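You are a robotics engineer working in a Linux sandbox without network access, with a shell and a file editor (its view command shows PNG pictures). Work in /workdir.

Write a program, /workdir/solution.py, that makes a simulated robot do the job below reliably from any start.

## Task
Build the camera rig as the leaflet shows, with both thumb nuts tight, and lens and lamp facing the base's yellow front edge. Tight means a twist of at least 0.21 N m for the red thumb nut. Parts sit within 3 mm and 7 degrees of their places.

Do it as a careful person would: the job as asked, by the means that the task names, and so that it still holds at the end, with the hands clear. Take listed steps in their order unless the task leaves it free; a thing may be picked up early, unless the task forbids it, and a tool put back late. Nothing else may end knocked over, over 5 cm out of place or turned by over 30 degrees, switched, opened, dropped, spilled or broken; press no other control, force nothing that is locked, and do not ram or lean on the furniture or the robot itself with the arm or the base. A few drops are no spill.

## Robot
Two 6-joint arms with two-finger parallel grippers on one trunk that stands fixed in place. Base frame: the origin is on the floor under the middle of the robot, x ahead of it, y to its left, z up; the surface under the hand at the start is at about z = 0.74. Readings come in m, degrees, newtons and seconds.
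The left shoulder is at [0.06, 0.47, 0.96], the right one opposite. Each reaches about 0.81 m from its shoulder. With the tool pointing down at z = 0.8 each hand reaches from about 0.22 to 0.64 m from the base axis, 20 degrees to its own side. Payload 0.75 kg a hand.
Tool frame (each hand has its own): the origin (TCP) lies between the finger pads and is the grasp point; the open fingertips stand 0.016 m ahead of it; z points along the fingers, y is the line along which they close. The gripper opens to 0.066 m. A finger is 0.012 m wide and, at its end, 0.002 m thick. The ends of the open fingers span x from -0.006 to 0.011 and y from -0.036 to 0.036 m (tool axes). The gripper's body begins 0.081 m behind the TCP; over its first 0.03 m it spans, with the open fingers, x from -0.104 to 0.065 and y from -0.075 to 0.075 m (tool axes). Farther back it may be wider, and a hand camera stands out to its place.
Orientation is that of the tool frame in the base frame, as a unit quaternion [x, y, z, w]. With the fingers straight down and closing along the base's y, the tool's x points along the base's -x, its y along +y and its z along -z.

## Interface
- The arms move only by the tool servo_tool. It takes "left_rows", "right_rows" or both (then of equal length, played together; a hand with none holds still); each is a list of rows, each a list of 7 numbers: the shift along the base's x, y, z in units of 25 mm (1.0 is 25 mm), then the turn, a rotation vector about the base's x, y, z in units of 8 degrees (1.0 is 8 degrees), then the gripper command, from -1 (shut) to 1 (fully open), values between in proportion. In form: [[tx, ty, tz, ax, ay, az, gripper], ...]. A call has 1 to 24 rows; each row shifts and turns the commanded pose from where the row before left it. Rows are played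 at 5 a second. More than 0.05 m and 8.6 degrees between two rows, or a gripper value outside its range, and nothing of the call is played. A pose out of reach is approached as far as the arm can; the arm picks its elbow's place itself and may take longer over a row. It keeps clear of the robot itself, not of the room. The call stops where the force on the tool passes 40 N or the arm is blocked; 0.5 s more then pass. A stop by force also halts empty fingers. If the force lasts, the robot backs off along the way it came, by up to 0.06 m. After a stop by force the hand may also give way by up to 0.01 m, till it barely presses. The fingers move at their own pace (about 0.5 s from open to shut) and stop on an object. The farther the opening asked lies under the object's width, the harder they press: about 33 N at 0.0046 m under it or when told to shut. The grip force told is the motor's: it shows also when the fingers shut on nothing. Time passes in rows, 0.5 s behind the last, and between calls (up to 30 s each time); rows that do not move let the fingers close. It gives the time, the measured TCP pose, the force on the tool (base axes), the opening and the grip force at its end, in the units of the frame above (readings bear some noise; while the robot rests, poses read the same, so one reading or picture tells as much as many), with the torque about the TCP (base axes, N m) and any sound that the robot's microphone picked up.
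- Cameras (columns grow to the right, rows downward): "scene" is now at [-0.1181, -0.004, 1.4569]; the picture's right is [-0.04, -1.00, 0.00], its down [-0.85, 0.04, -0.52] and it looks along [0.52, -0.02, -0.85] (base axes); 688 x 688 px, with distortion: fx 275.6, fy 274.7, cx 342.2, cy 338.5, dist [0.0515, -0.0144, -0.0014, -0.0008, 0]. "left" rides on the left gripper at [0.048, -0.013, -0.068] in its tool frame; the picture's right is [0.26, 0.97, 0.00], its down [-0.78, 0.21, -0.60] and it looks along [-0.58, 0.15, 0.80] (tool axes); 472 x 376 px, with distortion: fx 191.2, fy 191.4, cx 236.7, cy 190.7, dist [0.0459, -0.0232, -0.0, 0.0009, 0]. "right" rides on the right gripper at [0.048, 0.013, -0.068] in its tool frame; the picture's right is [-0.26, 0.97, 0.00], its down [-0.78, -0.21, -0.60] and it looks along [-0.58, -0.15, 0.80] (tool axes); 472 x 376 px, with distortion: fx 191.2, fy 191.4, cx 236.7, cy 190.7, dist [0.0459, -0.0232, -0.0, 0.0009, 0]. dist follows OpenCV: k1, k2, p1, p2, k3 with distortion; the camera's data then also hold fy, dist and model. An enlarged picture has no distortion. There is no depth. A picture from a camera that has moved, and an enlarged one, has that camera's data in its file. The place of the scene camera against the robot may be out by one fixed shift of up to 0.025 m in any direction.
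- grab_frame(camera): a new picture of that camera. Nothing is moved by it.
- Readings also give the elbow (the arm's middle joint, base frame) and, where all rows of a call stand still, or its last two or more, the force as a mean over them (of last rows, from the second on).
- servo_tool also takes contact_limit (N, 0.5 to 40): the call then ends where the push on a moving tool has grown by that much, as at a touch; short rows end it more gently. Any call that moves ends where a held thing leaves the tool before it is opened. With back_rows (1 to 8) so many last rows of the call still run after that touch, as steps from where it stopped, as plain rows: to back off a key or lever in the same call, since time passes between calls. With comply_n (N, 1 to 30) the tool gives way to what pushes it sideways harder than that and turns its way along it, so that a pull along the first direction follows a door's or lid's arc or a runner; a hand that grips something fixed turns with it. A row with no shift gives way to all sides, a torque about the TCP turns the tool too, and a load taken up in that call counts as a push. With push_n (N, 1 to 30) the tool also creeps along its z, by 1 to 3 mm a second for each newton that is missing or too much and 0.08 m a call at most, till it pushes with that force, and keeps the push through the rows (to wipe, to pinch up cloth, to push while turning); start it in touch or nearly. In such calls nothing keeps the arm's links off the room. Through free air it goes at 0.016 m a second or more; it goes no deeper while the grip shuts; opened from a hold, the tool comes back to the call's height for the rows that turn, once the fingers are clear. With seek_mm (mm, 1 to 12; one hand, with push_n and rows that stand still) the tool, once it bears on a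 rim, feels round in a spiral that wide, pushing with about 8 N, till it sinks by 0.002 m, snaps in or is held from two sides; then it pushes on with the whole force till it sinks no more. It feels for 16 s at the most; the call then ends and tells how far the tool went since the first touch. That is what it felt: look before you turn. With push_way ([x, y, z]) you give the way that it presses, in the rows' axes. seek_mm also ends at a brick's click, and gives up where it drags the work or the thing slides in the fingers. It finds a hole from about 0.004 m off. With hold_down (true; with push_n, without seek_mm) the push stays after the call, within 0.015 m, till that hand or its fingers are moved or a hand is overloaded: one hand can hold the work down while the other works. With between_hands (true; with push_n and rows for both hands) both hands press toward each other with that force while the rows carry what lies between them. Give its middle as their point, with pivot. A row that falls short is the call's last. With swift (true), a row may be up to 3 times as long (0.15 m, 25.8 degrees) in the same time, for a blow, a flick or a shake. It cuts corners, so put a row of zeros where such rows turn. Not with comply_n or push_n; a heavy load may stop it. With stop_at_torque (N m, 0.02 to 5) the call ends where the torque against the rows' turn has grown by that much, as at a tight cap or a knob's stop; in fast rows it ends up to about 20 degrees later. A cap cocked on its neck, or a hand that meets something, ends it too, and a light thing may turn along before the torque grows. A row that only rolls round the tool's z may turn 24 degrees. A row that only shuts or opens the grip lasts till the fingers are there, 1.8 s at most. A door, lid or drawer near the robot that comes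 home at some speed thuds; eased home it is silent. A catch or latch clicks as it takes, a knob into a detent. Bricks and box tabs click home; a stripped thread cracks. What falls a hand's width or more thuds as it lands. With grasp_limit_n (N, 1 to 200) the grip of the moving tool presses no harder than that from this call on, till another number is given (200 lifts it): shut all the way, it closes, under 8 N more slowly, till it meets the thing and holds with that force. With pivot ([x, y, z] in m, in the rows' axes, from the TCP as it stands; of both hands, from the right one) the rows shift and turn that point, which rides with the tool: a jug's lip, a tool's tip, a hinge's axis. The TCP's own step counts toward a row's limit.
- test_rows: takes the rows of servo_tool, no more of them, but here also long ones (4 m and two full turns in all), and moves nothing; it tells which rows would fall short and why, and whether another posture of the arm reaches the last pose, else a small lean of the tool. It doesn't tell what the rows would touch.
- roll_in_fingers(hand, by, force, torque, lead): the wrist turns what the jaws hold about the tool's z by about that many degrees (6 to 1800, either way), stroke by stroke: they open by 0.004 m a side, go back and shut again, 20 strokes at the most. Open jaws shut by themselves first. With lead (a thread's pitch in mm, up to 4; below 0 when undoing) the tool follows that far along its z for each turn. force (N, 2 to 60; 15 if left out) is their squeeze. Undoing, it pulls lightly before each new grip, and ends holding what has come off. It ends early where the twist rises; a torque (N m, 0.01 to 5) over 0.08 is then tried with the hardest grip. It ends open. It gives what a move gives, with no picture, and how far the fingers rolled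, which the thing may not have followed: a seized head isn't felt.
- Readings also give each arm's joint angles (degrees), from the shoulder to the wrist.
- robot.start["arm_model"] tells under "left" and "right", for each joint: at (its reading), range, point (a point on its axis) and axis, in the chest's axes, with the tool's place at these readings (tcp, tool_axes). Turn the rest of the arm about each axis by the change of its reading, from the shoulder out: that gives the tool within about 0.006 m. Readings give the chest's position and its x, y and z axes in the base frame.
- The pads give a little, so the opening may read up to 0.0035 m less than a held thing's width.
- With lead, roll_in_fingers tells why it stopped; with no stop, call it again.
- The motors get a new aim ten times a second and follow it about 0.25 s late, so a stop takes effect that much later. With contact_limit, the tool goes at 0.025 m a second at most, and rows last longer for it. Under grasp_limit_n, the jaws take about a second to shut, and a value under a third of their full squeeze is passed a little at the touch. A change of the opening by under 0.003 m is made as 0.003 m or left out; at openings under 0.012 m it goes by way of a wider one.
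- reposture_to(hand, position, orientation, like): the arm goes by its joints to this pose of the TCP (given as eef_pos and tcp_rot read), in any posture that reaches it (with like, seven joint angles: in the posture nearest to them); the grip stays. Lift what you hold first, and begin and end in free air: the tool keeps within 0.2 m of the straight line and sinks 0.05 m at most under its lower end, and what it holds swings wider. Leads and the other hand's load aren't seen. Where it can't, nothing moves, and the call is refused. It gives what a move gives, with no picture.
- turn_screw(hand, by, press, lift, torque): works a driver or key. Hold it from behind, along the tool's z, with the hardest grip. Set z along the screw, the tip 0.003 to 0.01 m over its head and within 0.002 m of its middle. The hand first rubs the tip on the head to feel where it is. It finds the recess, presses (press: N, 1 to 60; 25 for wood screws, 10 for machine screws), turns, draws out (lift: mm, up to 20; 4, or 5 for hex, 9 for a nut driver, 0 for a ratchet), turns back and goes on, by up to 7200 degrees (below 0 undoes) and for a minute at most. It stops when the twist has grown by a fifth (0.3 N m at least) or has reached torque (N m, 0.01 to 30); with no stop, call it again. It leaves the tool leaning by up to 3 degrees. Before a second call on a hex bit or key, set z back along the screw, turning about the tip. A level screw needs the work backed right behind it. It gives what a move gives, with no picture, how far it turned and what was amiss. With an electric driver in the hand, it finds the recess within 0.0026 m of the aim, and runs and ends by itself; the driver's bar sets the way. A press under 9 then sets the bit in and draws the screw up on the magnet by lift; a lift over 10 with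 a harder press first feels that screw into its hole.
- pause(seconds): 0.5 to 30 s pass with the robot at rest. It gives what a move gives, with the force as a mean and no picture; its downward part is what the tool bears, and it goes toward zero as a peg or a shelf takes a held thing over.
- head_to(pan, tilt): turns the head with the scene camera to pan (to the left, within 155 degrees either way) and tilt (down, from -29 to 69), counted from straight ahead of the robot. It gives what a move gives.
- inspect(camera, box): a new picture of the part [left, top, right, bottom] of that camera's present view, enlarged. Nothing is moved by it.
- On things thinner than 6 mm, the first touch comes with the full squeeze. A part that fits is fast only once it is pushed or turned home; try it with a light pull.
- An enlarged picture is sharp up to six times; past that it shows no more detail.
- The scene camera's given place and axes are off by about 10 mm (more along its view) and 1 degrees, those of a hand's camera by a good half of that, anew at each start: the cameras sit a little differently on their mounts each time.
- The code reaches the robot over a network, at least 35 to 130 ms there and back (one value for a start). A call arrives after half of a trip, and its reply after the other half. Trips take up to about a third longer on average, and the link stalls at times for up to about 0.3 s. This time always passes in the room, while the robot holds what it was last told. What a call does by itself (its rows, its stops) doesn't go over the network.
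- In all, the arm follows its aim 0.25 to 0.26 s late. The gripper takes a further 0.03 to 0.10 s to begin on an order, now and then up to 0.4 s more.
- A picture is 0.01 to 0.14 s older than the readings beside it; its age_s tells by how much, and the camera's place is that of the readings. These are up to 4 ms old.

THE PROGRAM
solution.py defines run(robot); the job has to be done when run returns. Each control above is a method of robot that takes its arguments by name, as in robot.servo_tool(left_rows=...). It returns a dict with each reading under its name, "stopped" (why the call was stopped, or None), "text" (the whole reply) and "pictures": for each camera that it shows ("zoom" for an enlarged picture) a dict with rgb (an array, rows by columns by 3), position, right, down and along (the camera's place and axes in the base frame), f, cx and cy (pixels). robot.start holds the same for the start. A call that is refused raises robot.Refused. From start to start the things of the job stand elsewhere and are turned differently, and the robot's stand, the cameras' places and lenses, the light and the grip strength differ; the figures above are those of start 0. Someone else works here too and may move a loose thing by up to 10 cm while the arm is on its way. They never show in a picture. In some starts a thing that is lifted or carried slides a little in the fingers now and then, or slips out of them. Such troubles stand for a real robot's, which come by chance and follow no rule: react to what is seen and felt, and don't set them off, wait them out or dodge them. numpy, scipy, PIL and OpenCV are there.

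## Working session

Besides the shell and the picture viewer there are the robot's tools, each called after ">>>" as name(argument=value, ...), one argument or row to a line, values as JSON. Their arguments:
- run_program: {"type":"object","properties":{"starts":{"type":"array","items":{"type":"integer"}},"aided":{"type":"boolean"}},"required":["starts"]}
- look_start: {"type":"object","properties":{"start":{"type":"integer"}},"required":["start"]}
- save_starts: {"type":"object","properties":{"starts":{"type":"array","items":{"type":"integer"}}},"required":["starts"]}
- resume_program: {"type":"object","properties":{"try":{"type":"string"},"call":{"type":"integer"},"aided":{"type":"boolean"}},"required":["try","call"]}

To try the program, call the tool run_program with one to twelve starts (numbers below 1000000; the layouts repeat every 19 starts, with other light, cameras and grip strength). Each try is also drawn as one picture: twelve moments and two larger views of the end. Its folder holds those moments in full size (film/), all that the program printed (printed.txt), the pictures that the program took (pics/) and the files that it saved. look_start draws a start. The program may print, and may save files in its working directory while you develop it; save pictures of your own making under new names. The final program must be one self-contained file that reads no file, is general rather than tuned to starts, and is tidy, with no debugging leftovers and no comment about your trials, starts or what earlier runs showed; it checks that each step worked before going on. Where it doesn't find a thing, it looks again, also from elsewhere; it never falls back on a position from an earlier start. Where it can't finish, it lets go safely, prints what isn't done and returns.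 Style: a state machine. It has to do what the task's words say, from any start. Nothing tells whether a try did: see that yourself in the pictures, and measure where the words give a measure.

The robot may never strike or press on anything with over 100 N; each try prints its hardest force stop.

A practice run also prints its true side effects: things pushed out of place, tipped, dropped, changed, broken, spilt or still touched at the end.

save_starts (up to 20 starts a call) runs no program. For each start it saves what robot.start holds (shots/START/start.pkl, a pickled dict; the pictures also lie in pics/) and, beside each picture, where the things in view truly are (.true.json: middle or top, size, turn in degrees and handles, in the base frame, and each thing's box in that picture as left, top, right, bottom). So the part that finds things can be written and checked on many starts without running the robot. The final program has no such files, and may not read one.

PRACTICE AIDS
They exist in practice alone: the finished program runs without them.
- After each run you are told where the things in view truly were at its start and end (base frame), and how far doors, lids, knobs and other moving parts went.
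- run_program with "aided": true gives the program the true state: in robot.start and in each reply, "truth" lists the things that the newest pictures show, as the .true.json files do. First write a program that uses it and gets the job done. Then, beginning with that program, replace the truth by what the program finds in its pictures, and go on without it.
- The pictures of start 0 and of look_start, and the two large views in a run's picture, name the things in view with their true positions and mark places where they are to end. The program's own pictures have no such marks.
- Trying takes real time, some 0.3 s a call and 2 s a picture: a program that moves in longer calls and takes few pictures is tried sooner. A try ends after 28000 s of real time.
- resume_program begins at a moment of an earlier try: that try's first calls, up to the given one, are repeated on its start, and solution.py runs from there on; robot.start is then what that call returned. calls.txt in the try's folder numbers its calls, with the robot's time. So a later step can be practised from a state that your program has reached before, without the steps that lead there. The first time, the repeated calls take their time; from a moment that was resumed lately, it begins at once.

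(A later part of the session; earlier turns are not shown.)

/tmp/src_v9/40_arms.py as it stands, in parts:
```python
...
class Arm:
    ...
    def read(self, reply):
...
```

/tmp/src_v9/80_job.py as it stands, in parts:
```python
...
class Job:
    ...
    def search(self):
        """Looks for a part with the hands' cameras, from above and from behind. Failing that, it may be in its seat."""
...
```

View /workdir/pics/end034.png

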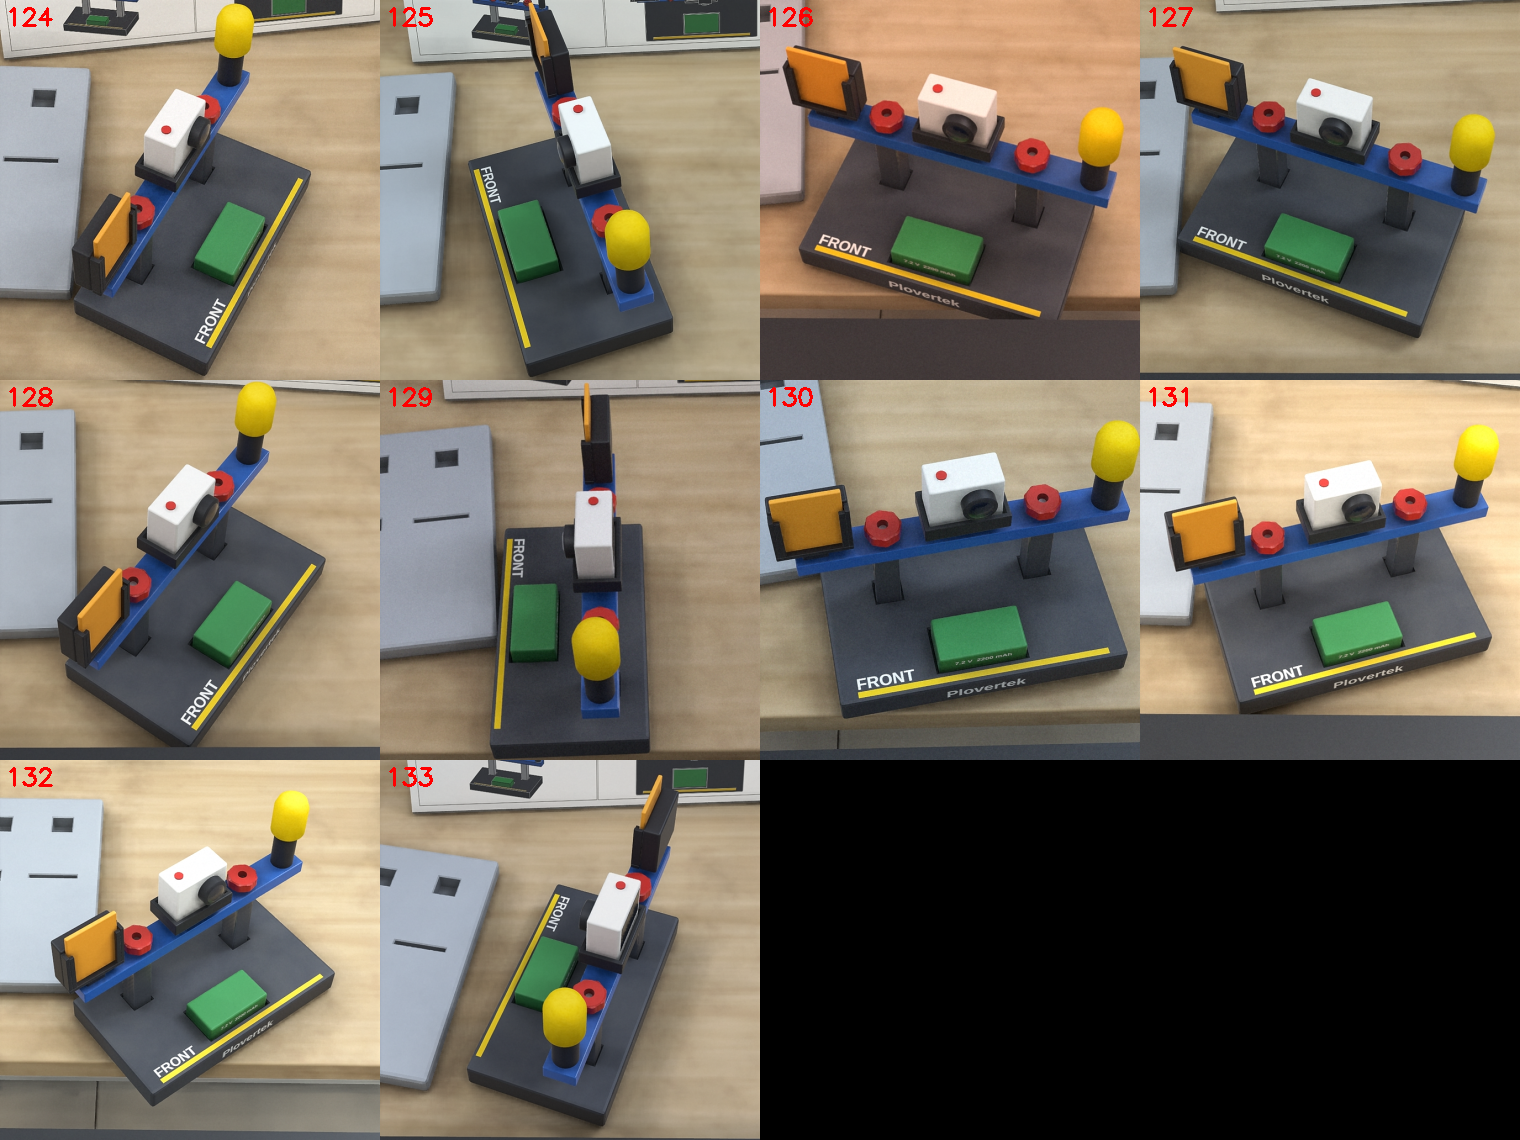

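```bash
cd /workdir && for n in 124 129 132; do echo == $n; grep -n "reposture" runs/034_start$n/calls.txt | tr '\n' ';'; echo; done; python3 - <<'E'
import glob,json,re
for n in(124,129,132):
    fs=sorted(glob.glob('/workdir/runs/034_start%d/pics/*_scene.png'%n),key=lambda f:int(re.search(r'/(\d+)_[^/]*$',f)[1]))
    print(n,[f.split('/')[-1] for f in fs])
    L=open('/workdir/runs/034_start%d/calls.txt'%n).read().split('\n')
print(glob.glob('/workdir/runs/034_start129/pics/*')[:6])
E
```

```text
== 124
1:1 0.8 s reposture_to;9:9 11.7 s reposture_to;266:266 332.1 s reposture_to;507:507 637.9 s reposture_to;618:618 854.4 s reposture_to;772:772 1124.5 s reposture_to;
== 129
1:1 0.8 s reposture_to;9:9 10.4 s reposture_to;161:161 250.2 s reposture_to;603:603 892.6 s reposture_to;
== 132
1:1 0.8 s reposture_to;9:9 11.9 s reposture_to;358:358 474.5 s reposture_to;556:556 776.3 s reposture_to;724:724 1047.5 s reposture_to;
124 ['000_scene.png', '022_scene.png', '023_scene.png', '081_scene.png', '108_scene.png', '300_scene.png', '552_scene.png']
129 ['000_scene.png', '022_scene.png', '023_scene.png', '085_scene.png', '118_scene.png', '189_scene.png']
132 ['000_scene.png', '022_scene.png', '023_scene.png', '082_scene.png', '107_scene.png', '122_scene.png', '146_scene.png', '171_scene.png', '200_scene.png', '397_scene.png']
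['/workdir/runs/034_start129/pics/669_zoom.json', '/workdir/runs/034_start129/pics/321_left.json', '/workdir/runs/034_start129/pics/366_zoom.png', '/workdir/runs/034_start129/pics/624_zoom.json', '/workdir/runs/034_start129/pics/298_zoom.json', '/workdir/runs/034_start129/pics/693_zoom.png']
```

```bash
cd /workdir && python3 - <<'E'
import glob,cv2,numpy as np,re
rows=[]
for n,k in((124,300),(124,552),(129,189),(132,82),(132,397)):
    fs=sorted(glob.glob('runs/034_start%d/pics/*.png'%n),key=lambda f:int(re.search(r'/(\d+)_[^/]*$',f)[1]))
    num=lambda f:int(re.search(r'/(\d+)_[^/]*$',f)[1])
    i=[num(f) for f in fs].index(k)
    before=[f for f in fs[:i] if f.endswith(('left.png','right.png'))][-1]; after=[f for f in fs[i:] if f.endswith(('left.png','right.png'))][0]
    row=[]
    for f in[before]+fs[i+1:i+4]+[after]:
        m=cv2.resize(cv2.imread(f),(290,270),interpolation=cv2.INTER_AREA); cv2.putText(m,'%d %s'%(n,f.split('/')[-1][:-4]),(4,18),0,0.55,(0,0,255),2); row.append(m)
    rows.append(np.hstack(row))
cv2.imwrite('pics/trouble034.png',np.vstack(rows))
E
```

```text
(no output)
```

View /workdir/pics/trouble034.png

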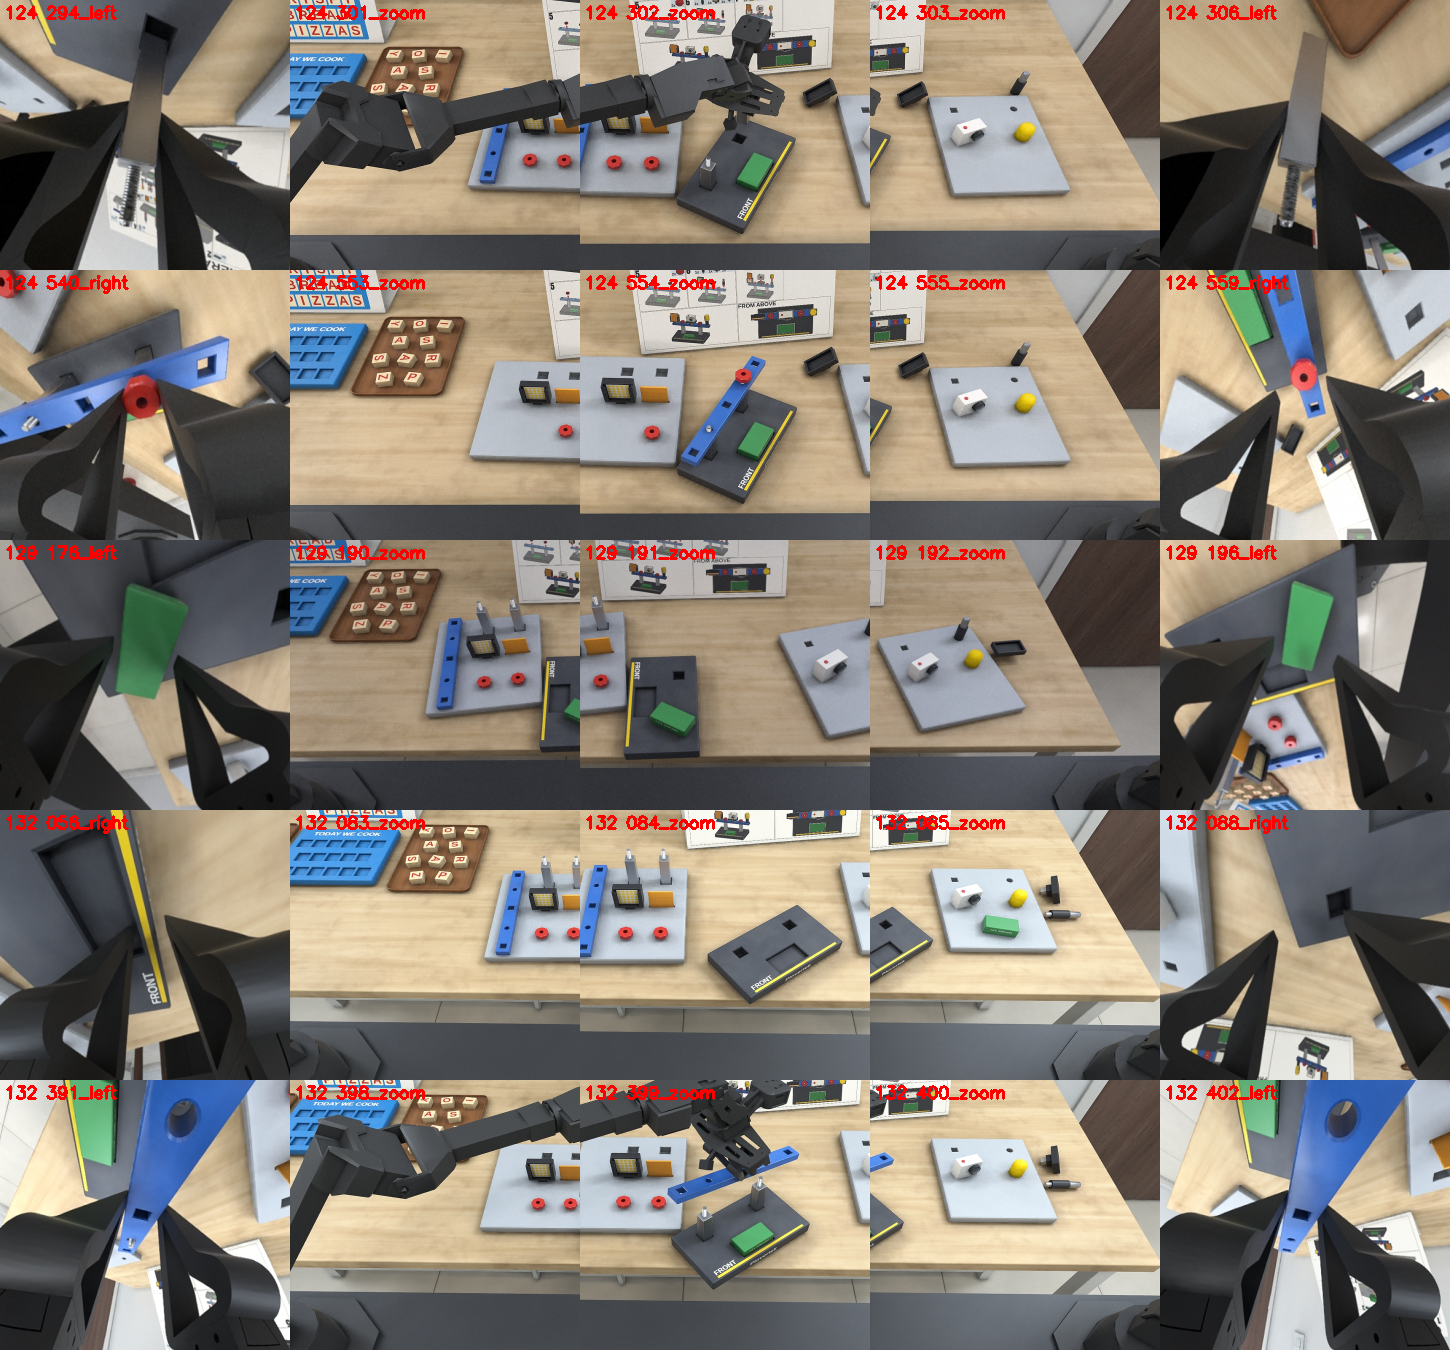

